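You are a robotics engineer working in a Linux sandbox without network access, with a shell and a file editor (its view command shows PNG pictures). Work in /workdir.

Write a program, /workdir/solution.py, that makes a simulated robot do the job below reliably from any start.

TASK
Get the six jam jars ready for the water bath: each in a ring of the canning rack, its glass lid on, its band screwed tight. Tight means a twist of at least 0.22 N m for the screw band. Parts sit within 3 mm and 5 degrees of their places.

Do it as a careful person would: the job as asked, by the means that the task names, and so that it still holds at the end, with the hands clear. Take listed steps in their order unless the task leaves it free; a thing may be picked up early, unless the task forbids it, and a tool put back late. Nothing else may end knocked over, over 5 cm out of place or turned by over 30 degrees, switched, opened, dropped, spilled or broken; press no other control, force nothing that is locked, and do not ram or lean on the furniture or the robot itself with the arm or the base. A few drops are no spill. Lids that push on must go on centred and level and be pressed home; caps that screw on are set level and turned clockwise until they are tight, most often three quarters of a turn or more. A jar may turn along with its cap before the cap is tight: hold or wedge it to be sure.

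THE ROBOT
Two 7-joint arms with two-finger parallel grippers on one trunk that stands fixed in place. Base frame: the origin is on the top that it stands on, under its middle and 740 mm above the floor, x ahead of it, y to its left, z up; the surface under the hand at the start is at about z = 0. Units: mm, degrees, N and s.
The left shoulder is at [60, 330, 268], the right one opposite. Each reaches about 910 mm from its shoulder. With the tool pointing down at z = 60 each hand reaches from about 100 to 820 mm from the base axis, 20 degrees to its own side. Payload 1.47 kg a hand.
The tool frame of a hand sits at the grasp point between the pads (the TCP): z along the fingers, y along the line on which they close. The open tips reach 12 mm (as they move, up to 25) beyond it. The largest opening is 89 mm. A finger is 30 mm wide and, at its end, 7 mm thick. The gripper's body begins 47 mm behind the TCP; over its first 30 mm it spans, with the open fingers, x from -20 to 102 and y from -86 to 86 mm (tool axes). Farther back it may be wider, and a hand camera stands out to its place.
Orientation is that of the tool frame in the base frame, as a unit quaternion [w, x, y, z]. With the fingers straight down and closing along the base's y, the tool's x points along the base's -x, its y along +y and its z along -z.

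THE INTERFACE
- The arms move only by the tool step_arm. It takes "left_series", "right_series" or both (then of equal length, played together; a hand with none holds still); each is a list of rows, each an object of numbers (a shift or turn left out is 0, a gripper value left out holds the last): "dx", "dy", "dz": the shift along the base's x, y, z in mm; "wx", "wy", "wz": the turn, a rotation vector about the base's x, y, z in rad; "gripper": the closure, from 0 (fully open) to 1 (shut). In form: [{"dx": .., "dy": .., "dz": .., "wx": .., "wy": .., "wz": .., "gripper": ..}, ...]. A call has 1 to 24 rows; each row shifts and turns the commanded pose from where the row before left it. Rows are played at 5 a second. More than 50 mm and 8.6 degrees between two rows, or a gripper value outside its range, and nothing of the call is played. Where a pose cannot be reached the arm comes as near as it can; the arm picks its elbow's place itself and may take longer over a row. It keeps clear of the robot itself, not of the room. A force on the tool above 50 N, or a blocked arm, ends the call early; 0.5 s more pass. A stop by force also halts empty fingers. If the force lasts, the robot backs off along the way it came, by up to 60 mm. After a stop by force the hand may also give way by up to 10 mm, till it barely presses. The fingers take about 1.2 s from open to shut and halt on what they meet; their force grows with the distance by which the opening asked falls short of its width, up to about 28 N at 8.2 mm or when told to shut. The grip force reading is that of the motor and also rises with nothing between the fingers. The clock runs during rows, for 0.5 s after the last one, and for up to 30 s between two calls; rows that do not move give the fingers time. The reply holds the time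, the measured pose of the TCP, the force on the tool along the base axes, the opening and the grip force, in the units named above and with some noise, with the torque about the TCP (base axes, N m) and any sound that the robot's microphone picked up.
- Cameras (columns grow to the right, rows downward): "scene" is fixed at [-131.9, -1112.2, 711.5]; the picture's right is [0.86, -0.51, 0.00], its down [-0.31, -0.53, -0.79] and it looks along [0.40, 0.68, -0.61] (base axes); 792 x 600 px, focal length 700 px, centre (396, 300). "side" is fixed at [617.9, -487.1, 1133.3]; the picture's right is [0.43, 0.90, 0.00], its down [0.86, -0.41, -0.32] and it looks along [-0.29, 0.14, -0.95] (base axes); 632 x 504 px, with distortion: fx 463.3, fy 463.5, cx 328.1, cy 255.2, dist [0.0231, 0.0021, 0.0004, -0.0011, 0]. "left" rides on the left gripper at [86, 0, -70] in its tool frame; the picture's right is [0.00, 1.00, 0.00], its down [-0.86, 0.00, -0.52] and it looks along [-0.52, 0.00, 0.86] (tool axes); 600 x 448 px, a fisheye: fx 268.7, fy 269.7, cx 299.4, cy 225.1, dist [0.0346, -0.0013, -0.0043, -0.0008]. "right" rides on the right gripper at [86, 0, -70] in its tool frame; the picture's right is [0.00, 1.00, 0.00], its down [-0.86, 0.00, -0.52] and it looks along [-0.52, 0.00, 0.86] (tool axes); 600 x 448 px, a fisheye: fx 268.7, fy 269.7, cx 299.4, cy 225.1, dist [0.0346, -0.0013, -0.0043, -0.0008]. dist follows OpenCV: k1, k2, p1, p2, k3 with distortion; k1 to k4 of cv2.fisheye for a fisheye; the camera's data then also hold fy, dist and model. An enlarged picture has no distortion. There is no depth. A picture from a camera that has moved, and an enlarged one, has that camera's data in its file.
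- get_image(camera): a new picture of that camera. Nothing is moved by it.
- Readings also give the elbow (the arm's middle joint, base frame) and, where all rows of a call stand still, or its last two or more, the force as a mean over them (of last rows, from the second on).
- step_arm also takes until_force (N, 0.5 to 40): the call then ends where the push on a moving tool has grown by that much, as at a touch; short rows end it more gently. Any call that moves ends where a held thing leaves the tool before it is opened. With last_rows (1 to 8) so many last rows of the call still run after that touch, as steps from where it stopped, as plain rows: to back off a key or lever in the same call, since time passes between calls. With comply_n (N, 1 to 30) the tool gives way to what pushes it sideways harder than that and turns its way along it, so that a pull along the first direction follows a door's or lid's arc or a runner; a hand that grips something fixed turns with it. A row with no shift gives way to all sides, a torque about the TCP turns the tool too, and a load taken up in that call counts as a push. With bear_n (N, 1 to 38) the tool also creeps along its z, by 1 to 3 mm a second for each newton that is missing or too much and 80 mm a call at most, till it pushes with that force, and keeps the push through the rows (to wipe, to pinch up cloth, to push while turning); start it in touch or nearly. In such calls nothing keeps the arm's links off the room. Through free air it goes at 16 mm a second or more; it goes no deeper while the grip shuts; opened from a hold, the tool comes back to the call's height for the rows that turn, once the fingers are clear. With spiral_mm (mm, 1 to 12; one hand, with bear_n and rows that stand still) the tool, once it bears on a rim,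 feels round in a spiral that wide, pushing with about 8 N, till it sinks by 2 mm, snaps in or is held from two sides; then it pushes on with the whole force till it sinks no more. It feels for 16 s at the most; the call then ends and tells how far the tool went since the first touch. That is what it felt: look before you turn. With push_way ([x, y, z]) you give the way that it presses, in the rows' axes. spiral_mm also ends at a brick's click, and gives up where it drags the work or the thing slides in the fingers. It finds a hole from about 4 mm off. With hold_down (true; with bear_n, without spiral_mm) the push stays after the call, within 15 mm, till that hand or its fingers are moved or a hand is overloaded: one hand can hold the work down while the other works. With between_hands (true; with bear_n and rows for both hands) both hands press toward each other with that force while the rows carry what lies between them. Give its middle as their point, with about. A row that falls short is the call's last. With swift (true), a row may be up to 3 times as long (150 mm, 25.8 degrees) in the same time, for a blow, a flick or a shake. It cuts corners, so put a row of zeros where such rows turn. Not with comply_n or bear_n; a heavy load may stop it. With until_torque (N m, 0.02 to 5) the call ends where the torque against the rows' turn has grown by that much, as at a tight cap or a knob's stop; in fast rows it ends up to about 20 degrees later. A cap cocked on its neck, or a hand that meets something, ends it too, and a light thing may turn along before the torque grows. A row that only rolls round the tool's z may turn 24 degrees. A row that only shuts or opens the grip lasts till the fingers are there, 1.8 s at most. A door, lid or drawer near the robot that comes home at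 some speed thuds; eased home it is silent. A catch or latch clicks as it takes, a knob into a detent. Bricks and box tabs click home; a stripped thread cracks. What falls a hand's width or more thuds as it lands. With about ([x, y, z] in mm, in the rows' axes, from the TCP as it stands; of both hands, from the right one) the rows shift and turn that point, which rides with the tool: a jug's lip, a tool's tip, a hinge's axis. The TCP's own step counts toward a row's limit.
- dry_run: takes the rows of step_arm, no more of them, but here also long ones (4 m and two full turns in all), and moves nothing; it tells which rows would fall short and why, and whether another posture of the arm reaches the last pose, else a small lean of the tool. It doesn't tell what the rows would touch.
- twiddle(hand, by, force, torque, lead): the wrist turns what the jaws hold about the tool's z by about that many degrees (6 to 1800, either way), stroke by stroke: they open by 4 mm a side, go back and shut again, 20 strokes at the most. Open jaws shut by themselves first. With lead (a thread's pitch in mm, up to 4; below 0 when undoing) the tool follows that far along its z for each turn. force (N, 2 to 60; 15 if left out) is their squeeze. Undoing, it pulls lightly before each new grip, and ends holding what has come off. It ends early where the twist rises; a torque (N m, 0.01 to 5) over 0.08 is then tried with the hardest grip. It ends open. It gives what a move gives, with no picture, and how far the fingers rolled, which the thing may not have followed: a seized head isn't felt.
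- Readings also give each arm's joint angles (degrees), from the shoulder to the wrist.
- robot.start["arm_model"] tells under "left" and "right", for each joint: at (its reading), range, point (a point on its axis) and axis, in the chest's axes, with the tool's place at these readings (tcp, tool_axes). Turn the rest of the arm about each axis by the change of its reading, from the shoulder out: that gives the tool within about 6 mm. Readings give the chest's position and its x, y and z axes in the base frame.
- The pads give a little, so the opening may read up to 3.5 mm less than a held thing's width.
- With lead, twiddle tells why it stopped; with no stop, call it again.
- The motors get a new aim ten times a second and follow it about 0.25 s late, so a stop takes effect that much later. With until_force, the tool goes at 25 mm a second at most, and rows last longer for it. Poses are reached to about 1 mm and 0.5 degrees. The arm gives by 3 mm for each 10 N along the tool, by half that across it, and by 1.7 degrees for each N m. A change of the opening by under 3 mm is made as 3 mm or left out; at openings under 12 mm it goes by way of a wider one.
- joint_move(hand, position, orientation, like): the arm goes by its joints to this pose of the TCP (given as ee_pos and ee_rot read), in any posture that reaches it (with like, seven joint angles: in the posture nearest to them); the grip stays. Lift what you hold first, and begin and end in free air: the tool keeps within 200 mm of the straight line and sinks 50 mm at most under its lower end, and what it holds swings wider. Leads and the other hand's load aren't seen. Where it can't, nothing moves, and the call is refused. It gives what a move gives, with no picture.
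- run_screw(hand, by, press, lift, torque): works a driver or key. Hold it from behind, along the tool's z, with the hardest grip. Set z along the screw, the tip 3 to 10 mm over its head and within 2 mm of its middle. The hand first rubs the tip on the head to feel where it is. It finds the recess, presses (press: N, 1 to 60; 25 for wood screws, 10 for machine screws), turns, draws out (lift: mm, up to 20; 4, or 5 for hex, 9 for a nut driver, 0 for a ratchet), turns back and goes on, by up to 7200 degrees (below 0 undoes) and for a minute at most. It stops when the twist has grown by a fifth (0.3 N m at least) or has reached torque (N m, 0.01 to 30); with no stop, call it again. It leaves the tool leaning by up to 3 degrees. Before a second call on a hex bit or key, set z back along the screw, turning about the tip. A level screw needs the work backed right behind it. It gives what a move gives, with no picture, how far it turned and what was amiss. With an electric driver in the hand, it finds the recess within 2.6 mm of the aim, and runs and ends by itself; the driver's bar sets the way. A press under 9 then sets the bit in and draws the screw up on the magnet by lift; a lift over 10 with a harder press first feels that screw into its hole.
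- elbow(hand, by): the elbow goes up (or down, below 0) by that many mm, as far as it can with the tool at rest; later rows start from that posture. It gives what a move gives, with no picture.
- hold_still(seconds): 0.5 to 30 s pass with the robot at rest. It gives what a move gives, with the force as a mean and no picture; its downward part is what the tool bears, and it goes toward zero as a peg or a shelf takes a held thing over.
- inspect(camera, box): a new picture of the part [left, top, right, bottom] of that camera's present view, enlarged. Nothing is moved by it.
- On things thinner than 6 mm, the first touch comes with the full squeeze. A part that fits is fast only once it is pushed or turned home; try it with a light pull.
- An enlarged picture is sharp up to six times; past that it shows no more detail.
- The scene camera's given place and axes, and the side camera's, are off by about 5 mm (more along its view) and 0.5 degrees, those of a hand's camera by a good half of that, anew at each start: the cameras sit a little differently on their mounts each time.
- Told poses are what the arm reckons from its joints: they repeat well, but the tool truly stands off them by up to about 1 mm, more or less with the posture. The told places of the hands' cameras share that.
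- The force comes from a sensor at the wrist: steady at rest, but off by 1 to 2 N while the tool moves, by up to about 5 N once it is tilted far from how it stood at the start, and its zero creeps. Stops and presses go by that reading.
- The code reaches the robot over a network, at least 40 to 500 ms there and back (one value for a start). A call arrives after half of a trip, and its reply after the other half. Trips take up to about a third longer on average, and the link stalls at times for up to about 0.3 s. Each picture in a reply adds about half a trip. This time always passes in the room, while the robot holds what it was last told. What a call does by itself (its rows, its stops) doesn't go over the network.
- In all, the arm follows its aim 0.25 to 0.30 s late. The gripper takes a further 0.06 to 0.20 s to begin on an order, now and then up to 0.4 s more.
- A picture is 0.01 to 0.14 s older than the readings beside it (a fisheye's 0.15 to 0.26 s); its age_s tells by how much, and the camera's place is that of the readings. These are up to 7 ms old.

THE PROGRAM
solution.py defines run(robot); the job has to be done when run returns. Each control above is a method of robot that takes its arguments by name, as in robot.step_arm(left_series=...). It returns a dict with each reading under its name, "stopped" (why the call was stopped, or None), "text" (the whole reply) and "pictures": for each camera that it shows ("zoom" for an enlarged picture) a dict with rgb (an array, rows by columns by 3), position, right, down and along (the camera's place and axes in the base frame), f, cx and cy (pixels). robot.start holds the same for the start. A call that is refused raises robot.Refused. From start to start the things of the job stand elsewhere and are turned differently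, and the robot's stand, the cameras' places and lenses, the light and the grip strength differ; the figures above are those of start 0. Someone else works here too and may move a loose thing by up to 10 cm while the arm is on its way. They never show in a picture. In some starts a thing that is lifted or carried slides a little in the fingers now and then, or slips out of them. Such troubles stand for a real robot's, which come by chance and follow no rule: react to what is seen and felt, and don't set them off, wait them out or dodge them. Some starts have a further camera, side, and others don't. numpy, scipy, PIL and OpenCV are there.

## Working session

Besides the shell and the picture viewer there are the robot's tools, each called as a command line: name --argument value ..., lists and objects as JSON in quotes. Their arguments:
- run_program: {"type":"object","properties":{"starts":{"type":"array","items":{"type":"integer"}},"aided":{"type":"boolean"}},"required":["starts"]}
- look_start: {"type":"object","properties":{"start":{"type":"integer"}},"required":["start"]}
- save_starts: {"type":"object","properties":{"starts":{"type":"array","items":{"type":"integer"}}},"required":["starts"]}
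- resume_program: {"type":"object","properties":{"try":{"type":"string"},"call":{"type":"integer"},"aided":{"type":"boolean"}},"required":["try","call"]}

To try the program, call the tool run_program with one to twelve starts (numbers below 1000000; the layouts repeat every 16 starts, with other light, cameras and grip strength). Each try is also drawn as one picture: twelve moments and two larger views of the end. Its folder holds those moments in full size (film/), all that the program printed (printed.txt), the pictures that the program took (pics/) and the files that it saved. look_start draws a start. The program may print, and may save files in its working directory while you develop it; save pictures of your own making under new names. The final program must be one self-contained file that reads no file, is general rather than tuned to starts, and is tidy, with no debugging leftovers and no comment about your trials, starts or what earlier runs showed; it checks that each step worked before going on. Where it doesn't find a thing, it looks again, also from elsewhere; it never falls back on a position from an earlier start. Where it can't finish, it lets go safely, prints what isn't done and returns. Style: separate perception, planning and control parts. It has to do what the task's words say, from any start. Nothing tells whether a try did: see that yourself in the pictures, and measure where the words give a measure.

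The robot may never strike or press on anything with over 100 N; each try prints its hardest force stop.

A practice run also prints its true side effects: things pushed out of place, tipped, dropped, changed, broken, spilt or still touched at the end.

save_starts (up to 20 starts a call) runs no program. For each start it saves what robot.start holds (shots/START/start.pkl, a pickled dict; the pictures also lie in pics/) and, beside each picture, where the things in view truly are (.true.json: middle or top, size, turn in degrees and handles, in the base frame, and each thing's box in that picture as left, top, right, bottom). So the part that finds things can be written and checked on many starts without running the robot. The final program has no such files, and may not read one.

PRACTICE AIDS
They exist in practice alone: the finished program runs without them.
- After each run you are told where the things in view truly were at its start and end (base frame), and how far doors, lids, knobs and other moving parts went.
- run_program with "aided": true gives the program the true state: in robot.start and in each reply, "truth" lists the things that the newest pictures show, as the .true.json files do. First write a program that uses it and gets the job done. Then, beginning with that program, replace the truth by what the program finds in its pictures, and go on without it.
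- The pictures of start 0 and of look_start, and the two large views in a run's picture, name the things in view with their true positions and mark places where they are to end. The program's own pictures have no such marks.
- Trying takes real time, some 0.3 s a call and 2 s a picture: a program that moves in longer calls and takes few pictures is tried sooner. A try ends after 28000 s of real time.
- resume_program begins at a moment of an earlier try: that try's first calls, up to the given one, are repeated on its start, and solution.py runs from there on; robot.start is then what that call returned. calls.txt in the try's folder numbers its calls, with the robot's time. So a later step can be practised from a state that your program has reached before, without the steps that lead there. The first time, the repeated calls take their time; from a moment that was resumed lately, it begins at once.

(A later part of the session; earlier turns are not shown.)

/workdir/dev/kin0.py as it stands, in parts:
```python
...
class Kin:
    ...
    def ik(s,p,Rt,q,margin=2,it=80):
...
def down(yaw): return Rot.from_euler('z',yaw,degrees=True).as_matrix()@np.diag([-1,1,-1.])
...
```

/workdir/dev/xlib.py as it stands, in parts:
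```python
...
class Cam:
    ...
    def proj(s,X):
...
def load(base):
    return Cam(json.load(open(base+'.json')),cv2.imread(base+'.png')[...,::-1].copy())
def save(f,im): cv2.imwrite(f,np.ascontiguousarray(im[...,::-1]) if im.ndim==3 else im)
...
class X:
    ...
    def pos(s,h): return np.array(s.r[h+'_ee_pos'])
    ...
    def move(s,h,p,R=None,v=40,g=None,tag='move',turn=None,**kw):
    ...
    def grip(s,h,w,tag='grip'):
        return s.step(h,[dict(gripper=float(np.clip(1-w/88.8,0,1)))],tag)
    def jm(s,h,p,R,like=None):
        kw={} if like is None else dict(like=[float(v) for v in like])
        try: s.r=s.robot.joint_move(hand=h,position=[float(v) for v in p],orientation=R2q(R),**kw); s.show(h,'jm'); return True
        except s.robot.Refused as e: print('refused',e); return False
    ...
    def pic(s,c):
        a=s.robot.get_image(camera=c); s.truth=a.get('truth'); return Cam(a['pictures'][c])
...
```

run_program --starts '[0,1,2,3,4,5,6,7,8,9,10,11]' --aided true

```text
start 0: the program ran to its end; ended at 74 s after 47 calls; force stops 0; side effects: none; picture: runs/011_start0/film.png
truly, at the start (base frame, mm): canning rack middle [378.0, -288.0, 35.0], turned -93.0 degrees; red jam jar middle [310.0, -109.0, 40.0], turned 25.0 degrees; glass lid middle [152.0, -216.0, 7.0], turned -87.0 degrees; red jam jar middle [354.0, 13.0, 40.0], turned -98.0 degrees; glass lid middle [191.0, -92.0, 7.0], turned -73.0 degrees; red jam jar middle [239.0, -9.0, 40.0], turned 96.0 degrees; glass lid middle [130.0, 82.0, 7.0], turned 176.0 degrees; red jam jar middle [550.0, 176.0, 40.0], turned -116.0 degrees; glass lid middle [120.0, -555.0, 7.0], turned 11.0 degrees; red jam jar middle [409.0, -84.0, 40.0], turned -123.0 degrees;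 glass lid middle [367.0, -627.0, 7.0], turned -66.0 degrees; red jam jar middle [466.0, 22.0, 40.0], turned -97.0 degrees; glass lid middle [285.0, -777.0, 7.0], turned -48.0 degrees; screw band middle [320.0, -499.0, 11.0], turned 174.0 degrees; screw band middle [443.0, -538.0, 11.0], turned -178.0 degrees; screw band middle [414.0, -756.0, 11.0], turned -170.0 degrees
truly, at the end (base frame, mm): canning rack middle [378.0, -288.0, 35.0], turned -93.0 degrees; red jam jar middle [310.0, -109.0, 40.0], turned 25.0 degrees; glass lid middle [152.0, -216.0, 7.0], turned -87.0 degrees; red jam jar middle [354.0, 13.0, 40.0], turned -98.0 degrees; glass lid middle [191.0, -92.0, 7.0], turned -73.0 degrees; red jam jar middle [239.0, -9.0, 40.0], turned 96.0 degrees; glass lid middle [130.0, 82.0, 7.0], turned 176.0 degrees; red jam jar middle [550.0, 176.0, 40.0], turned -116.0 degrees; glass lid middle [120.0, -555.0, 7.0], turned 11.0 degrees; red jam jar middle [409.0, -84.0, 40.0], turned -123.0 degrees; glass lid middle [367.0, -627.0, 7.0], turned -66.0 degrees; red jam jar middle [466.0, 22.0, 40.0], turned -97.0 degrees; glass lid middle [285.0, -777.0, 7.0], turned -48.0 degrees; screw band middle [320.0, -499.0, 11.0], turned 174.0 degrees; screw band middle [443.0, -538.0, 11.0], turned -178.0 degrees; screw band middle [414.0, -756.0, 11.0], turned -170.0 degrees
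real 107.01232481002808

start 1: the program ran to its end; ended at 61 s after 47 calls; force stops 0; side effects: none; picture: runs/011_start1/film.png
truly, at the start (base frame, mm): canning rack middle [375.0, -87.0, 35.0], turned -83.0 degrees; red jam jar middle [356.0, 107.0, 40.0], turned -92.0 degrees; glass lid middle [131.0, -113.0, 7.0], turned -25.0 degrees; red jam jar middle [252.0, 98.0, 40.0], turned -59.0 degrees; glass lid middle [238.0, 365.0, 7.0], turned 2.0 degrees; red jam jar middle [142.0, 14.0, 40.0], turned 47.0 degrees; glass lid middle [71.0, 156.0, 7.0], turned 177.0 degrees; red jam jar middle [461.0, 107.0, 40.0], turned -90.0 degrees; glass lid middle [428.0, -435.0, 7.0], turned 4.0 degrees; red jam jar middle [309.0, 207.0, 40.0], turned -8.0 degrees; glass lid middle [185.0, -548.0, 7.0], turned 134.0 degrees; red jam jar middle [440.0, 197.0, 40.0], turned 36.0 degrees; glass lid middle [569.0, -365.0, 7.0], turned 47.0 degrees; screw band middle [236.0, -434.0, 11.0], turned -139.0 degrees; screw band middle [185.0, -271.0, 11.0], turned 117.0 degrees; screw band middle [288.0, -558.0, 11.0], turned -150.0 degrees
truly, at the end (base frame, mm): canning rack middle [375.0, -87.0, 35.0], turned -83.0 degrees; red jam jar middle [356.0, 107.0, 40.0], turned -92.0 degrees; glass lid middle [131.0, -113.0, 7.0], turned -25.0 degrees; red jam jar middle [252.0, 98.0, 40.0], turned -59.0 degrees; glass lid middle [238.0, 365.0, 7.0], turned 2.0 degrees; red jam jar middle [142.0, 14.0, 40.0], turned 47.0 degrees; glass lid middle [71.0, 156.0, 7.0], turned 177.0 degrees; red jam jar middle [461.0, 107.0, 40.0], turned -90.0 degrees; glass lid middle [428.0, -435.0, 7.0], turned 4.0 degrees; red jam jar middle [309.0, 207.0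, 40.0], turned -8.0 degrees; glass lid middle [185.0, -548.0, 7.0], turned 134.0 degrees; red jam jar middle [440.0, 197.0, 40.0], turned 36.0 degrees; glass lid middle [569.0, -365.0, 7.0], turned 47.0 degrees; screw band middle [236.0, -434.0, 11.0], turned -139.0 degrees; screw band middle [185.0, -271.0, 11.0], turned 117.0 degrees; screw band middle [288.0, -558.0, 11.0], turned -150.0 degrees
real 93.02485418319702

start 2: the program ran to its end; ended at 58 s after 47 calls; force stops 0; side effects: none; picture: runs/011_start2/film.png
truly, at the start (base frame, mm): canning rack middle [355.0, 110.0, 35.0], turned -90.0 degrees; red jam jar middle [355.0, 309.0, 40.0], turned -100.0 degrees; glass lid middle [256.0, 279.0, 7.0], turned -88.0 degrees; red jam jar middle [345.0, 413.0, 40.0], turned -113.0 degrees; glass lid middle [215.0, 382.0, 7.0], turned 36.0 degrees; red jam jar middle [374.0, 545.0, 40.0], turned 163.0 degrees; glass lid middle [126.0, 475.0, 7.0], turned 96.0 degrees; red jam jar middle [472.0, 335.0, 40.0], turned 155.0 degrees; glass lid middle [420.0, -178.0, 7.0], turned -168.0 degrees; red jam jar middle [151.0, 180.0, 40.0], turned 24.0 degrees; glass lid middle [506.0, -278.0, 7.0], turned -21.0 degrees; red jam jar middle [492.0, 467.0, 40.0], turned -41.0 degrees; glass lid middle [145.0, 44.0, 7.0], turned -36.0 degrees; screw band middle [264.0, -76.0, 11.0], turned -99.0 degrees; screw band middle [282.0, -176.0, 11.0], turned -180.0 degrees; screw band middle [137.0, -205.0, 11.0], turned -110.0 degrees
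truly, at the end (base frame, mm): canning rack middle [355.0, 110.0, 35.0], turned -90.0 degrees; red jam jar middle [355.0, 309.0, 40.0], turned -100.0 degrees; glass lid middle [256.0, 279.0, 7.0], turned -88.0 degrees; red jam jar middle [345.0, 413.0, 40.0], turned -113.0 degrees; glass lid middle [215.0, 382.0, 7.0], turned 36.0 degrees; red jam jar middle [374.0, 545.0, 40.0], turned 163.0 degrees; glass lid middle [126.0, 475.0, 7.0], turned 96.0 degrees; red jam jar middle [472.0, 335.0, 40.0], turned 155.0 degrees; glass lid middle [420.0, -178.0, 7.0], turned -168.0 degrees; red jam jar middle [151.0, 180.0, 40.0], turned 24.0 degrees; glass lid middle [506.0, -278.0, 7.0], turned -21.0 degrees; red jam jar middle [492.0, 467.0, 40.0], turned -41.0 degrees; glass lid middle [145.0, 44.0, 7.0], turned -36.0 degrees; screw band middle [264.0, -76.0, 11.0], turned -99.0 degrees; screw band middle [282.0, -176.0, 11.0], turned -180.0 degrees; screw band middle [137.0, -205.0, 11.0], turned -110.0 degrees
real 82.07013416290283

start 3: the program ran to its end; ended at 76 s after 47 calls; force stops 0; side effects: none; picture: runs/011_start3/film.png
truly, at the start (base frame, mm): canning rack middle [362.0, 103.0, 35.0], turned -91.0 degrees; red jam jar middle [350.0, 292.0, 40.0], turned 160.0 degrees; glass lid middle [238.0, 356.0, 7.0], turned 162.0 degrees; red jam jar middle [161.0, 450.0, 40.0], turned -132.0 degrees; glass lid middle [533.0, 436.0, 7.0], turned 43.0 degrees; red jam jar middle [296.0, 449.0, 40.0], turned -6.0 degrees; glass lid middle [123.0, 163.0, 7.0], turned -103.0 degrees; red jam jar middle [480.0, 274.0, 40.0], turned -94.0 degrees; glass lid middle [215.0, -78.0, 7.0], turned 169.0 degrees; red jam jar middle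 [430.0, 402.0, 40.0], turned 180.0 degrees; glass lid middle [146.0, -164.0, 7.0], turned 98.0 degrees; red jam jar middle [378.0, 493.0, 40.0], turned 166.0 degrees; glass lid middle [348.0, -284.0, 7.0], turned 7.0 degrees; screw band middle [156.0, 37.0, 11.0], turned 87.0 degrees; screw band middle [479.0, -89.0, 11.0], turned -111.0 degrees; screw band middle [355.0, -76.0, 11.0], turned -98.0 degrees
truly, at the end (base frame, mm): canning rack middle [362.0, 103.0, 35.0], turned -91.0 degrees; red jam jar middle [350.0, 292.0, 40.0], turned 160.0 degrees; glass lid middle [238.0, 356.0, 7.0], turned 162.0 degrees; red jam jar middle [161.0, 450.0, 40.0], turned -132.0 degrees; glass lid middle [533.0, 436.0, 7.0], turned 43.0 degrees; red jam jar middle [296.0, 449.0, 40.0], turned -6.0 degrees; glass lid middle [123.0, 163.0, 7.0], turned -103.0 degrees; red jam jar middle [480.0, 274.0, 40.0], turned -94.0 degrees; glass lid middle [215.0, -78.0, 7.0], turned 169.0 degrees; red jam jar middle [430.0, 402.0, 40.0], turned 180.0 degrees; glass lid middle [146.0, -164.0, 7.0], turned 98.0 degrees; red jam jar middle [378.0, 493.0, 40.0], turned 166.0 degrees; glass lid middle [348.0, -284.0, 7.0], turned 7.0 degrees; screw band middle [156.0, 37.0, 11.0], turned 87.0 degrees; screw band middle [479.0, -89.0, 11.0], turned -111.0 degrees; screw band middle [355.0, -76.0, 11.0], turned -98.0 degrees
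real 102.90729522705078

start 4: the program ran to its end; ended at 72 s after 47 calls; force stops 0; side effects: none; picture: runs/011_start4/film.png
truly, at the start (base frame, mm): canning rack middle [378.0, 100.0, 35.0], turned -95.0 degrees; red jam jar middle [318.0, 291.0, 40.0], turned 3.0 degrees; glass lid middle [185.0, 276.0, 7.0], turned 89.0 degrees; red jam jar middle [524.0, 445.0, 40.0], turned 169.0 degrees; glass lid middle [424.0, 418.0, 7.0], turned -110.0 degrees; red jam jar middle [230.0, 405.0, 40.0], turned -130.0 degrees; glass lid middle [337.0, 527.0, 7.0], turned 107.0 degrees; red jam jar middle [439.0, 294.0, 40.0], turned -77.0 degrees; glass lid middle [257.0, -89.0, 7.0], turned -83.0 degrees; red jam jar middle [337.0, 424.0, 40.0], turned -76.0 degrees; glass lid middle [201.0, -169.0, 7.0], turned -86.0 degrees; red jam jar middle [517.0, 530.0, 40.0], turned -88.0 degrees; glass lid middle [184.0, -285.0, 7.0], turned -179.0 degrees; screw band middle [399.0, -166.0, 11.0], turned 38.0 degrees; screw band middle [174.0, 28.0, 11.0], turned -151.0 degrees; screw band middle [291.0, -280.0, 11.0], turned -123.0 degrees
truly, at the end (base frame, mm): canning rack middle [378.0, 100.0, 35.0], turned -95.0 degrees; red jam jar middle [318.0, 291.0, 40.0], turned 3.0 degrees; glass lid middle [185.0, 276.0, 7.0], turned 89.0 degrees; red jam jar middle [524.0, 445.0, 40.0], turned 169.0 degrees; glass lid middle [424.0, 418.0, 7.0], turned -110.0 degrees; red jam jar middle [230.0, 405.0, 40.0], turned -130.0 degrees; glass lid middle [337.0, 527.0, 7.0], turned 107.0 degrees; red jam jar middle [439.0, 294.0, 40.0], turned -77.0 degrees; glass lid middle [257.0, -89.0, 7.0], turned -83.0 degrees; red jam jar middle [337.0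, 424.0, 40.0], turned -76.0 degrees; glass lid middle [201.0, -169.0, 7.0], turned -86.0 degrees; red jam jar middle [517.0, 530.0, 40.0], turned -88.0 degrees; glass lid middle [184.0, -285.0, 7.0], turned -179.0 degrees; screw band middle [399.0, -166.0, 11.0], turned 38.0 degrees; screw band middle [174.0, 28.0, 11.0], turned -151.0 degrees; screw band middle [291.0, -280.0, 11.0], turned -123.0 degrees
real 92.17388582229614

start 5: the program ran to its end; ended at 67 s after 47 calls; force stops 0; side effects: none; picture: runs/011_start5/film.png
truly, at the start (base frame, mm): canning rack middle [374.0, 10.0, 35.0], turned -84.0 degrees; red jam jar middle [167.0, 6.0, 40.0], turned 165.0 degrees; glass lid middle [206.0, 406.0, 7.0], turned -32.0 degrees; red jam jar middle [127.0, 149.0, 40.0], turned 125.0 degrees; glass lid middle [209.0, 235.0, 7.0], turned -7.0 degrees; red jam jar middle [354.0, 312.0, 40.0], turned -59.0 degrees; glass lid middle [356.0, 418.0, 7.0], turned -54.0 degrees; red jam jar middle [381.0, 214.0, 40.0], turned -166.0 degrees; glass lid middle [150.0, -112.0, 7.0], turned -175.0 degrees; red jam jar middle [456.0, 341.0, 40.0], turned -71.0 degrees; glass lid middle [235.0, -213.0, 7.0], turned 70.0 degrees; red jam jar middle [577.0, 335.0, 40.0], turned -154.0 degrees; glass lid middle [358.0, -421.0, 7.0], turned 103.0 degrees; screw band middle [330.0, -190.0, 11.0], turned -89.0 degrees; screw band middle [469.0, -186.0, 11.0], turned 86.0 degrees; screw band middle [123.0, -215.0, 11.0], turned -9.0 degrees
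truly, at the end (base frame, mm): canning rack middle [374.0, 10.0, 35.0], turned -84.0 degrees; red jam jar middle [167.0, 6.0, 40.0], turned 165.0 degrees; glass lid middle [206.0, 406.0, 7.0], turned -32.0 degrees; red jam jar middle [127.0, 149.0, 40.0], turned 125.0 degrees; glass lid middle [209.0, 235.0, 7.0], turned -7.0 degrees; red jam jar middle [354.0, 312.0, 40.0], turned -59.0 degrees; glass lid middle [356.0, 418.0, 7.0], turned -54.0 degrees; red jam jar middle [381.0, 214.0, 40.0], turned -166.0 degrees; glass lid middle [150.0, -112.0, 7.0], turned -175.0 degrees; red jam jar middle [456.0, 341.0, 40.0], turned -71.0 degrees; glass lid middle [235.0, -213.0, 7.0], turned 70.0 degrees; red jam jar middle [577.0, 335.0, 40.0], turned -154.0 degrees; glass lid middle [358.0, -421.0, 7.0], turned 103.0 degrees; screw band middle [330.0, -190.0, 11.0], turned -89.0 degrees; screw band middle [469.0, -186.0, 11.0], turned 86.0 degrees; screw band middle [123.0, -215.0, 11.0], turned -9.0 degrees
real 86.45469665527344

start 6: the program ran to its end; ended at 71 s after 47 calls; force stops 0; side effects: none; picture: runs/011_start6/film.png
truly, at the start (base frame, mm): canning rack middle [366.0, 102.0, 35.0], turned 89.0 degrees; red jam jar middle [343.0, 290.0, 40.0], turned -5.0 degrees; glass lid middle [124.0, 174.0, 7.0], turned 67.0 degrees; red jam jar middle [377.0, 515.0, 40.0], turned 153.0 degrees; glass lid middle [258.0, 344.0, 7.0], turned 8.0 degrees; red jam jar middle [346.0, 425.0, 40.0], turned 2.0 degrees; glass lid middle [184.0, 510.0, 7.0], turned 17.0 degrees; red jam jar middle [426.0, 348.0, 40.0], turned -77.0 degrees; glass lid middle [303.0, -166.0, 7.0], turned -51.0 degrees; red jam jar middle [512.0, 330.0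, 40.0], turned 1.0 degrees; glass lid middle [140.0, -250.0, 7.0], turned 143.0 degrees; red jam jar middle [609.0, 383.0, 40.0], turned -163.0 degrees; glass lid middle [413.0, -352.0, 7.0], turned -3.0 degrees; screw band middle [547.0, -344.0, 11.0], turned 17.0 degrees; screw band middle [153.0, 58.0, 11.0], turned -116.0 degrees; screw band middle [302.0, -257.0, 11.0], turned 100.0 degrees
truly, at the end (base frame, mm): canning rack middle [366.0, 102.0, 35.0], turned 89.0 degrees; red jam jar middle [343.0, 290.0, 40.0], turned -5.0 degrees; glass lid middle [124.0, 174.0, 7.0], turned 67.0 degrees; red jam jar middle [377.0, 515.0, 40.0], turned 153.0 degrees; glass lid middle [258.0, 344.0, 7.0], turned 8.0 degrees; red jam jar middle [346.0, 425.0, 40.0], turned 2.0 degrees; glass lid middle [184.0, 510.0, 7.0], turned 17.0 degrees; red jam jar middle [426.0, 348.0, 40.0], turned -77.0 degrees; glass lid middle [303.0, -166.0, 7.0], turned -51.0 degrees; red jam jar middle [512.0, 330.0, 40.0], turned 1.0 degrees; glass lid middle [140.0, -250.0, 7.0], turned 143.0 degrees; red jam jar middle [609.0, 383.0, 40.0], turned -163.0 degrees; glass lid middle [413.0, -352.0, 7.0], turned -3.0 degrees; screw band middle [547.0, -344.0, 11.0], turned 17.0 degrees; screw band middle [153.0, 58.0, 11.0], turned -116.0 degrees; screw band middle [302.0, -257.0, 11.0], turned 100.0 degrees
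real 91.61974692344666

start 7: the program ran to its end; ended at 58 s after 47 calls; force stops 0; side effects: none; picture: runs/011_start7/film.png
truly, at the start (base frame, mm): canning rack middle [367.0, -295.0, 35.0], turned -92.0 degrees; red jam jar middle [153.0, -183.0, 40.0], turned -163.0 degrees; glass lid middle [247.0, -98.0, 7.0], turned -99.0 degrees; red jam jar middle [334.0, -47.0, 40.0], turned -48.0 degrees; glass lid middle [419.0, -118.0, 7.0], turned 92.0 degrees; red jam jar middle [358.0, 61.0, 40.0], turned -51.0 degrees; glass lid middle [191.0, 74.0, 7.0], turned 179.0 degrees; red jam jar middle [506.0, -115.0, 40.0], turned -81.0 degrees; glass lid middle [186.0, -379.0, 7.0], turned -9.0 degrees; red jam jar middle [599.0, -27.0, 40.0], turned -103.0 degrees; glass lid middle [82.0, -484.0, 7.0], turned 170.0 degrees; red jam jar middle [511.0, 112.0, 40.0], turned 143.0 degrees; glass lid middle [400.0, -734.0, 7.0], turned -9.0 degrees; screw band middle [250.0, -495.0, 11.0], turned 112.0 degrees; screw band middle [267.0, -639.0, 11.0], turned -146.0 degrees; screw band middle [124.0, -672.0, 11.0], turned -168.0 degrees
truly, at the end (base frame, mm): canning rack middle [367.0, -295.0, 35.0], turned -92.0 degrees; red jam jar middle [153.0, -183.0, 40.0], turned -163.0 degrees; glass lid middle [247.0, -98.0, 7.0], turned -99.0 degrees; red jam jar middle [334.0, -47.0, 40.0], turned -48.0 degrees; glass lid middle [419.0, -118.0, 7.0], turned 92.0 degrees; red jam jar middle [358.0, 61.0, 40.0], turned -51.0 degrees; glass lid middle [191.0, 74.0, 7.0], turned 179.0 degrees; red jam jar middle [506.0, -115.0, 40.0], turned -81.0 degrees; glass lid middle [186.0, -379.0, 7.0], turned -9.0 degrees; red jam jar middle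 [599.0, -27.0, 40.0], turned -103.0 degrees; glass lid middle [82.0, -484.0, 7.0], turned 170.0 degrees; red jam jar middle [511.0, 112.0, 40.0], turned 143.0 degrees; glass lid middle [400.0, -734.0, 7.0], turned -9.0 degrees; screw band middle [250.0, -495.0, 11.0], turned 112.0 degrees; screw band middle [267.0, -639.0, 11.0], turned -146.0 degrees; screw band middle [124.0, -672.0, 11.0], turned -168.0 degrees
real 95.68002200126648

start 8: the program ran to its end; ended at 60 s after 38 calls; force stops 0; side effects: none; picture: runs/011_start8/film.png
truly, at the start (base frame, mm): canning rack middle [357.0, -481.0, 35.0], turned -90.0 degrees; red jam jar middle [178.0, -244.0, 40.0], turned -47.0 degrees; glass lid middle [283.0, -310.0, 7.0], turned -49.0 degrees; red jam jar middle [541.0, -103.0, 40.0], turned -4.0 degrees; glass lid middle [144.0, -121.0, 7.0], turned 109.0 degrees; red jam jar middle [294.0, -103.0, 40.0], turned 162.0 degrees; glass lid middle [434.0, -86.0, 7.0], turned 38.0 degrees; red jam jar middle [422.0, -295.0, 40.0], turned 88.0 degrees; glass lid middle [145.0, -524.0, 7.0], turned 1.0 degrees; red jam jar middle [368.0, -197.0, 40.0], turned -177.0 degrees; glass lid middle [342.0, -839.0, 7.0], turned 139.0 degrees; red jam jar middle [534.0, -197.0, 40.0], turned -83.0 degrees; glass lid middle [130.0, -614.0, 7.0], turned -60.0 degrees; screw band middle [326.0, -655.0, 11.0], turned -110.0 degrees; screw band middle [428.0, -754.0, 11.0], turned -1.0 degrees; screw band middle [60.0, -766.0, 11.0], turned -117.0 degrees
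truly, at the end (base frame, mm): canning rack middle [357.0, -481.0, 35.0], turned -90.0 degrees; red jam jar middle [178.0, -244.0, 40.0], turned -47.0 degrees; glass lid middle [283.0, -310.0, 7.0], turned -49.0 degrees; red jam jar middle [541.0, -103.0, 40.0], turned -4.0 degrees; glass lid middle [144.0, -121.0, 7.0], turned 109.0 degrees; red jam jar middle [294.0, -103.0, 40.0], turned 162.0 degrees; glass lid middle [434.0, -86.0, 7.0], turned 38.0 degrees; red jam jar middle [422.0, -295.0, 40.0], turned 88.0 degrees; glass lid middle [145.0, -524.0, 7.0], turned 1.0 degrees; red jam jar middle [368.0, -197.0, 40.0], turned -177.0 degrees; glass lid middle [342.0, -839.0, 7.0], turned 139.0 degrees; red jam jar middle [534.0, -197.0, 40.0], turned -83.0 degrees; glass lid middle [130.0, -614.0, 7.0], turned -60.0 degrees; screw band middle [326.0, -655.0, 11.0], turned -110.0 degrees; screw band middle [428.0, -754.0, 11.0], turned -1.0 degrees; screw band middle [60.0, -766.0, 11.0], turned -117.0 degrees
real 85.43979668617249

start 9: the program ran to its end; ended at 58 s after 47 calls; force stops 0; side effects: none; picture: runs/011_start9/film.png
truly, at the start (base frame, mm): canning rack middle [355.0, 110.0, 35.0], turned -90.0 degrees; red jam jar middle [332.0, 298.0, 40.0], turned -99.0 degrees; glass lid middle [149.0, 50.0, 7.0], turned -153.0 degrees; red jam jar middle [261.0, 484.0, 40.0], turned 165.0 degrees; glass lid middle [386.0, 429.0, 7.0], turned 95.0 degrees; red jam jar middle [372.0, 512.0, 40.0], turned -81.0 degrees; glass lid middle [233.0, 305.0, 7.0], turned -179.0 degrees; red jam jar middle [446.0, 272.0, 40.0], turned 85.0 degrees; glass lid middle [174.0, 155.0, 7.0], turned 106.0 degrees; red jam jar middle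 [600.0, 487.0, 40.0], turned -107.0 degrees; glass lid middle [454.0, -107.0, 7.0], turned -85.0 degrees; red jam jar middle [474.0, 359.0, 40.0], turned -59.0 degrees; glass lid middle [392.0, -383.0, 7.0], turned 157.0 degrees; screw band middle [367.0, -268.0, 11.0], turned -33.0 degrees; screw band middle [349.0, -141.0, 11.0], turned 145.0 degrees; screw band middle [271.0, -354.0, 11.0], turned 70.0 degrees
truly, at the end (base frame, mm): canning rack middle [355.0, 110.0, 35.0], turned -90.0 degrees; red jam jar middle [332.0, 298.0, 40.0], turned -99.0 degrees; glass lid middle [149.0, 50.0, 7.0], turned -153.0 degrees; red jam jar middle [261.0, 484.0, 40.0], turned 165.0 degrees; glass lid middle [386.0, 429.0, 7.0], turned 95.0 degrees; red jam jar middle [372.0, 512.0, 40.0], turned -81.0 degrees; glass lid middle [233.0, 305.0, 7.0], turned -179.0 degrees; red jam jar middle [446.0, 272.0, 40.0], turned 85.0 degrees; glass lid middle [174.0, 155.0, 7.0], turned 106.0 degrees; red jam jar middle [600.0, 487.0, 40.0], turned -107.0 degrees; glass lid middle [454.0, -107.0, 7.0], turned -85.0 degrees; red jam jar middle [474.0, 359.0, 40.0], turned -59.0 degrees; glass lid middle [392.0, -383.0, 7.0], turned 157.0 degrees; screw band middle [367.0, -268.0, 11.0], turned -33.0 degrees; screw band middle [349.0, -141.0, 11.0], turned 145.0 degrees; screw band middle [271.0, -354.0, 11.0], turned 70.0 degrees
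real 94.98159146308899

start 10: the program ran to its end; ended at 82 s after 47 calls; force stops 0; side effects: none; picture: runs/011_start10/film.png
truly, at the start (base frame, mm): canning rack middle [416.0, 81.0, 35.0], turned 179.0 degrees; red jam jar middle [291.0, 398.0, 40.0], turned 51.0 degrees; glass lid middle [393.0, 401.0, 7.0], turned -170.0 degrees; red jam jar middle [139.0, 488.0, 40.0], turned 139.0 degrees; glass lid middle [122.0, 183.0, 7.0], turned -73.0 degrees; red jam jar middle [528.0, 475.0, 40.0], turned -119.0 degrees; glass lid middle [249.0, 284.0, 7.0], turned 152.0 degrees; red jam jar middle [550.0, 384.0, 40.0], turned -167.0 degrees; glass lid middle [213.0, -295.0, 7.0], turned 165.0 degrees; red jam jar middle [463.0, 296.0, 40.0], turned -92.0 degrees; glass lid middle [233.0, 54.0, 7.0], turned 163.0 degrees; red jam jar middle [265.0, 514.0, 40.0], turned -168.0 degrees; glass lid middle [424.0, -215.0, 7.0], turned -115.0 degrees; screw band middle [95.0, 54.0, 11.0], turned -179.0 degrees; screw band middle [101.0, -108.0, 11.0], turned -111.0 degrees; screw band middle [216.0, -114.0, 11.0], turned 96.0 degrees
truly, at the end (base frame, mm): canning rack middle [416.0, 81.0, 35.0], turned 179.0 degrees; red jam jar middle [291.0, 398.0, 40.0], turned 51.0 degrees; glass lid middle [393.0, 401.0, 7.0], turned -170.0 degrees; red jam jar middle [139.0, 488.0, 40.0], turned 139.0 degrees; glass lid middle [122.0, 183.0, 7.0], turned -73.0 degrees; red jam jar middle [528.0, 475.0, 40.0], turned -119.0 degrees; glass lid middle [249.0, 284.0, 7.0], turned 152.0 degrees; red jam jar middle [550.0, 384.0, 40.0], turned -167.0 degrees; glass lid middle [213.0, -295.0, 7.0], turned 165.0 degrees; red jam jar middle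 [463.0, 296.0, 40.0], turned -92.0 degrees; glass lid middle [233.0, 54.0, 7.0], turned 163.0 degrees; red jam jar middle [265.0, 514.0, 40.0], turned -168.0 degrees; glass lid middle [424.0, -215.0, 7.0], turned -115.0 degrees; screw band middle [95.0, 54.0, 11.0], turned -179.0 degrees; screw band middle [101.0, -108.0, 11.0], turned -111.0 degrees; screw band middle [216.0, -114.0, 11.0], turned 96.0 degrees
real 114.62478423118591

start 11: the program ran to its end; ended at 63 s after 47 calls; force stops 0; side effects: none; picture: runs/011_start11/film.png
truly, at the start (base frame, mm): canning rack middle [355.0, 10.0, 35.0], turned -90.0 degrees; red jam jar middle [449.0, 198.0, 40.0], turned -71.0 degrees; glass lid middle [173.0, 44.0, 7.0], turned 117.0 degrees; red jam jar middle [336.0, 301.0, 40.0], turned -64.0 degrees; glass lid middle [266.0, 201.0, 7.0], turned 4.0 degrees; red jam jar middle [159.0, 460.0, 40.0], turned -156.0 degrees; glass lid middle [521.0, 443.0, 7.0], turned 75.0 degrees; red jam jar middle [294.0, 421.0, 40.0], turned -89.0 degrees; glass lid middle [202.0, -165.0, 7.0], turned -112.0 degrees; red jam jar middle [520.0, 339.0, 40.0], turned 46.0 degrees; glass lid middle [202.0, -277.0, 7.0], turned 115.0 degrees; red jam jar middle [376.0, 410.0, 40.0], turned -81.0 degrees; glass lid middle [292.0, -182.0, 7.0], turned -88.0 degrees; screw band middle [182.0, -39.0, 11.0], turned 88.0 degrees; screw band middle [522.0, -290.0, 11.0], turned -172.0 degrees; screw band middle [263.0, -473.0, 11.0], turned -8.0 degrees
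truly, at the end (base frame, mm): canning rack middle [355.0, 10.0, 35.0], turned -90.0 degrees; red jam jar middle [449.0, 198.0, 40.0], turned -71.0 degrees; glass lid middle [173.0, 44.0, 7.0], turned 117.0 degrees; red jam jar middle [336.0, 301.0, 40.0], turned -64.0 degrees; glass lid middle [266.0, 201.0, 7.0], turned 4.0 degrees; red jam jar middle [159.0, 460.0, 40.0], turned -156.0 degrees; glass lid middle [521.0, 443.0, 7.0], turned 75.0 degrees; red jam jar middle [294.0, 421.0, 40.0], turned -89.0 degrees; glass lid middle [202.0, -165.0, 7.0], turned -112.0 degrees; red jam jar middle [520.0, 339.0, 40.0], turned 46.0 degrees; glass lid middle [202.0, -277.0, 7.0], turned 115.0 degrees; red jam jar middle [376.0, 410.0, 40.0], turned -81.0 degrees; glass lid middle [292.0, -182.0, 7.0], turned -88.0 degrees; screw band middle [182.0, -39.0, 11.0], turned 88.0 degrees; screw band middle [522.0, -290.0, 11.0], turned -172.0 degrees; screw band middle [263.0, -473.0, 11.0], turned -8.0 degrees
real 94.342120885849
```

```bash
cd /workdir/dev; cat ../runs/011_start*/printed.txt | grep -v real | head; cat > mos.py <<'E'
from xlib import *
import glob,sys
out=[]
for s in (0,7,8,10,6,2):
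    fs=sorted(f[:-4] for f in glob.glob(f'/workdir/runs/011_start{s}/pics/*.png') if '000_' not in f and 'scene' not in f)
    cams=[load(f) for f in fs]; cams=[c for c in cams if c.p[2]>350]
    gx=np.arange(850,-100,-3.);gy=np.arange(950,-1000,-3.)
    X=np.stack(np.broadcast_arrays(gx[:,None],gy[None,:],0.),-1)
    best=np.full(X.shape[:2],1e9); M=np.zeros(X.shape,np.uint8)
    for c in cams:
        uv=c.proj(X).astype(np.float32); im=cv2.remap(c.rgb,uv[...,0],uv[...,1],cv2.INTER_LINEAR)
        d=np.linalg.norm(X[...,:2]-c.p[:2],axis=-1)+1e4*((uv[...,1]<1)|(uv[...,1]>258)|(np.hypot(uv[...,0]-300,uv[...,1]-225)>290))
        k=d<best; M[k]=im[k]; best[k]=d[k]
    M[best>1e4]//=3
    out.append(M)
save('m.png',np.vstack([np.hstack(out[i:i+2]) for i in (0,2,4)]))
E
python3 mos.py
```

```text
(no output)
```

View /workdir/dev/m.png

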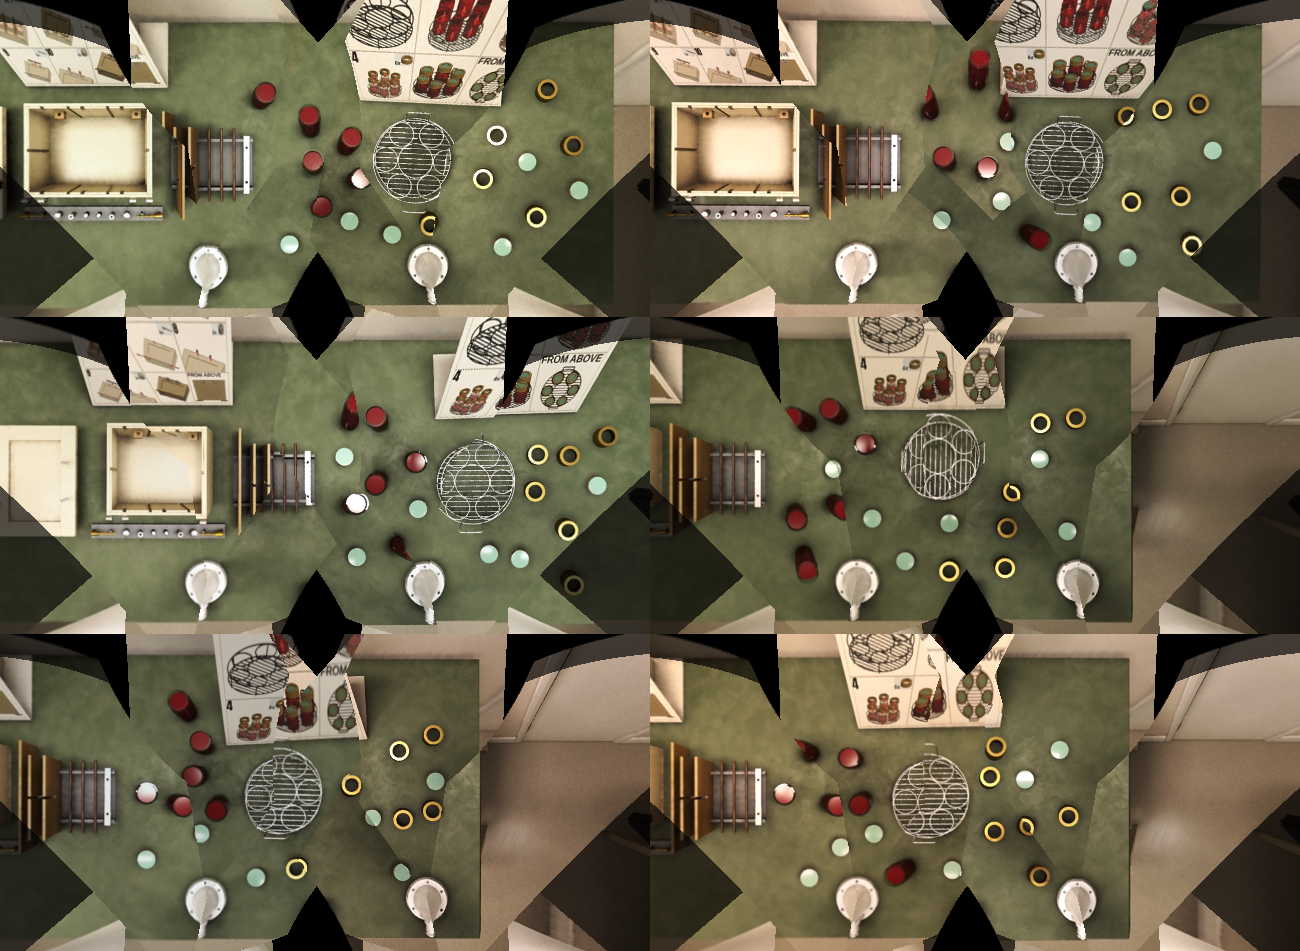

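```bash
cd /workdir/dev; cat > g2.py <<'E'
from xlib import *
def plane(c,y,x0,x1,z0,z1,res,stp):
    gx=np.arange(x0,x1,res); gz=np.arange(z1,z0,-res)
    X=np.stack(np.broadcast_arrays(gx[None,:],float(y),gz[:,None]),-1)
    uv=c.proj(X).astype(np.float32); im=cv2.remap(c.rgb,uv[...,0],uv[...,1],cv2.INTER_CUBIC)
    im=(255*(im/255.)**0.6).astype(np.uint8)
    for v in range(x0,x1,stp):
        k=int((v-x0)/res); im[::4,k]=(255,0,0); cv2.putText(im,str(v),(k-10,10),0,0.33,(0,0,255))
    for v in range(z0+stp,z1,stp):
        k=int((z1-v)/res); im[k,::4]=(255,0,0); cv2.putText(im,str(v),(0,k),0,0.33,(0,128,255))
    return im
a=plane(load('../shots/0/pics/000_scene'),0,-200,200,-50,350,1,50)
b=plane(load('../shots/15/pics/000_scene'),0,-200,200,-50,350,1,50)
import glob
f=sorted(glob.glob('../runs/011_start0/pics/*scene.png'))[-1][:-4]
c=plane(load(f),-545,450,850,-50,350,1,50)
f=sorted(glob.glob('../runs/011_start8/pics/*scene.png'))[-1][:-4]
d=plane(load(f),225,150,550,-50,350,1,50)
save('m.png',np.hstack([a,b,c,d]))
E
python3 g2.py
```

```text
(no output)
```

View /workdir/dev/m.png

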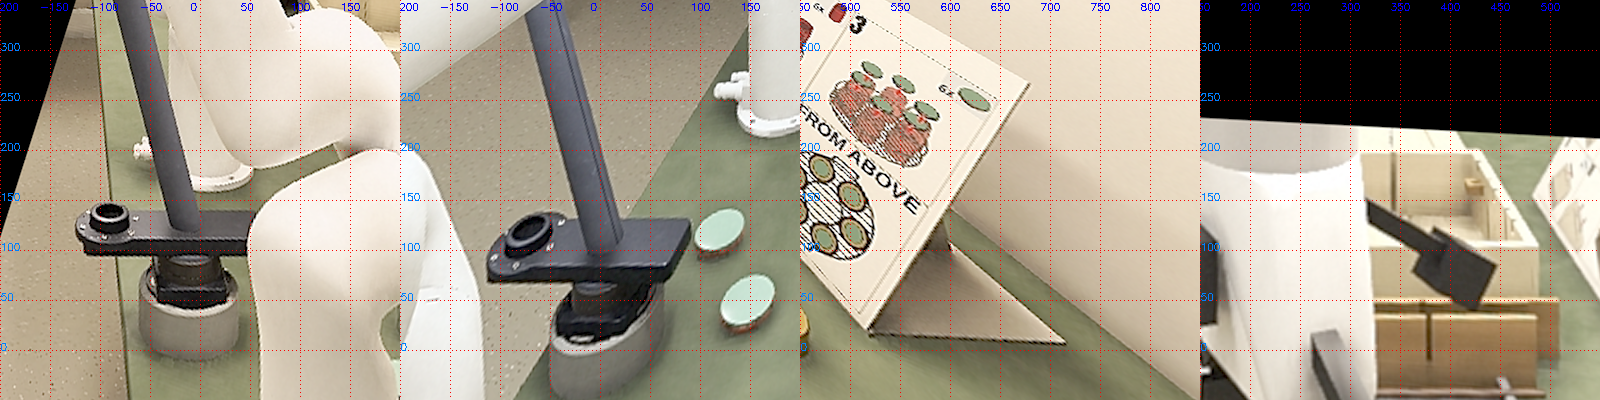

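```bash
cd /workdir; cat > solution.py <<'E'
import sys,time; sys.path.insert(0,'/workdir/dev')
from xlib import *
def run(robot):
    x=X(robot); K={h:Kin(robot.start,h) for h in ('left','right')}; S={'left':1,'right':-1}
    def show(h,tag=''):
        r=x.r; print(tag,r[h+'_ee_pos'],[round(v) for v in r[h+'_joint angles']],r['stopped'] or '',[v for k,v in r.items() if 'reach' in k] or '')
    x.show=show
    def go(h,p,rel,flip=0):
        sh=K[h].P[0][:2]; az=np.degrees(np.arctan2(*(np.array(p[:2])-sh)[::-1])); R=down(az+rel+180)
        seed=[-S[h]*az,-20,0,120,0,70,S[h]*rel] if not flip else [-S[h]*az,-30,0,150,160*flip,-70,(S[h]*rel)%360-180]
        q=K[h].ik(np.array(p,float),R,seed,margin=15); print('plan',q.round()); x.jm(h,p,R,q)
    def pol(h,r,az,z): return np.r_[K[h].P[0][:2]+r*np.array([np.cos(np.radians(az)),S[h]*np.sin(np.radians(az))]),z]
    for h in S: go(h,pol(h,300,70,350),-S[h]*90)
    H='right'; x.grip(H,72,tag=None)
    go(H,[200,54,100],0)
    for p in ([95,54,24],[125,-36,22],[110,0,22],[140,0,22],[60,0,140],[60,0,100]):
        out=[]
        for hd in (-60,-30,0,30,60,90,120,150,180,210):
            d=np.array(p)-x.pos(H); w=np.radians(hd-70)
            a=robot.dry_run(right_series=[dict(wz=float(w)),dict(dx=d[0],dy=d[1],dz=d[2])])
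            out.append('B' if 'body' in a['text'] else '.' if 'fall short' not in a['text'] else '?')
        print(p,''.join(out),a['text'][:100])
    go(H,pol(H,300,70,350),90)
    H='left'
    go(H,[139,488,250],-40,flip=1)
    x.move(H,[139,488,130]); x.pic(H); x.grip(H,76,tag=None); x.move(H,[139,488,70],until_force=5); x.move(H,[139,488,200])
    x.move(H,[250,350,200]); x.move(H,[416,81,200],turn=-150); x.move(H,[416,81,120]); x.move(H,[416,81,200]); x.move(H,[200,200,200]); x.move(H,[122,183,200],turn=-60); x.move(H,[122,183,40],until_force=5)
E
```

```text
(no output)
```

run_program --starts '[10]'

```text
start 10: the program crashed; ended at 42 s after 65 calls; force stops 0; side effects: none; picture: runs/012_start10/film.png
truly, at the start (base frame, mm): canning rack middle [416.0, 81.0, 35.0], turned 179.0 degrees; red jam jar middle [291.0, 398.0, 40.0], turned 51.0 degrees; glass lid middle [393.0, 401.0, 7.0], turned -170.0 degrees; red jam jar middle [139.0, 488.0, 40.0], turned 139.0 degrees; glass lid middle [122.0, 183.0, 7.0], turned -73.0 degrees; red jam jar middle [528.0, 475.0, 40.0], turned -119.0 degrees; glass lid middle [249.0, 284.0, 7.0], turned 152.0 degrees; red jam jar middle [550.0, 384.0, 40.0], turned -167.0 degrees; glass lid middle [213.0, -295.0, 7.0], turned 165.0 degrees; red jam jar middle [463.0, 296.0, 40.0], turned -92.0 degrees; glass lid middle [233.0, 54.0, 7.0], turned 163.0 degrees; red jam jar middle [265.0, 514.0, 40.0], turned -168.0 degrees; glass lid middle [424.0, -215.0, 7.0], turned -115.0 degrees; screw band middle [95.0, 54.0, 11.0], turned -179.0 degrees; screw band middle [101.0, -108.0, 11.0], turned -111.0 degrees; screw band middle [216.0, -114.0, 11.0], turned 96.0 degrees
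truly, at the end (base frame, mm): canning rack middle [416.0, 81.0, 35.0], turned 179.0 degrees; red jam jar middle [291.0, 398.0, 40.0], turned 51.0 degrees; glass lid middle [393.0, 401.0, 7.0], turned -170.0 degrees; red jam jar middle [139.0, 488.0, 40.0], turned 139.0 degrees; glass lid middle [122.0, 183.0, 7.0], turned -73.0 degrees; red jam jar middle [528.0, 475.0, 40.0], turned -119.0 degrees; glass lid middle [249.0, 284.0, 7.0], turned 152.0 degrees; red jam jar middle [550.0, 384.0, 40.0], turned -167.0 degrees; glass lid middle [213.0, -295.0, 7.0], turned 165.0 degrees; red jam jar middle [463.0, 296.0, 40.0], turned -92.0 degrees; glass lid middle [233.0, 54.0, 7.0], turned 163.0 degrees; red jam jar middle [265.0, 514.0, 40.0], turned -168.0 degrees; glass lid middle [424.0, -215.0, 7.0], turned -115.0 degrees; screw band middle [95.0, 54.0, 11.0], turned -179.0 degrees; screw band middle [101.0, -108.0, 11.0], turned -111.0 degrees; screw band middle [216.0, -114.0, 11.0], turned 96.0 degrees
plan [-70. -34.   0. 128.   0.  87. -90.]
jm [162.0, 612.1, 350.2] [-66, -34, -3, 128, -1, 87, -88]  
plan [-70. -34.  -0. 128.  -0.  87. -90.]
jm [162.3, -612.1, 350.3] [-66, -34, -2, 128, -1, 87, -88]  
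plan [ 70.   0.  -0. 140.   0.  40.  -0.]
jm [199.1, 54.7, 99.4] [56, 1, 14, 140, 0, 40, 0]  
[95, 54, 24] B.....B..B right hand would fall short: row 2 (row 2: the arm would meet the robot's body; short by 20.0 mm and
[125, -36, 22] .......... every row is in reach
[110, 0, 22] .....B..B. every row is in reach
[140, 0, 22] .......... every row is in reach
[60, 0, 140] .....B..B. every row is in reach
[60, 0, 100] B...BBB.B. every row is in reach
plan [-70. -34.  -0. 128.  -0.  87. -90.]
jm [162.1, -611.5, 349.8] [-66, -34, -3, 128, -1, 87, -88]  
Traceback (most recent call last):
  File "solution.py", line 25, in run
    go(H,[139,488,250],-40,flip=1)
    ~~^^^^^^^^^^^^^^^^^^^^^^^^^^^^
  File "solution.py", line 11, in go
    q=K[h].ik(np.array(p,float),R,seed,margin=15); print('plan',q.round()); x.jm(h,p,R,q)
                                                                ^^^^^^^
AttributeError: 'NoneType' object has no attribute 'round'
```

```bash
cd /workdir/dev; cat > o1.py <<'E'
from xlib import *
import glob
fs=sorted(glob.glob('/workdir/runs/005_start5/pics/*left.png'))[1:]+sorted(glob.glob('/workdir/runs/005_start5/pics/*right.png'))[-1:]
print([f[-12:] for f in fs])
ims=[cv2.imread(f)[0:360,150:450,::-1] for f in fs]
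ims=[ims[i] for i in (0,2,3,6,7,9)]
save('m.png',np.hstack(ims))
E
python3 o1.py
```

```text
['006_left.png', '015_left.png', '025_left.png', '031_left.png', '035_left.png', '041_left.png', '055_left.png', '062_left.png', '079_left.png', '88_right.png']
```

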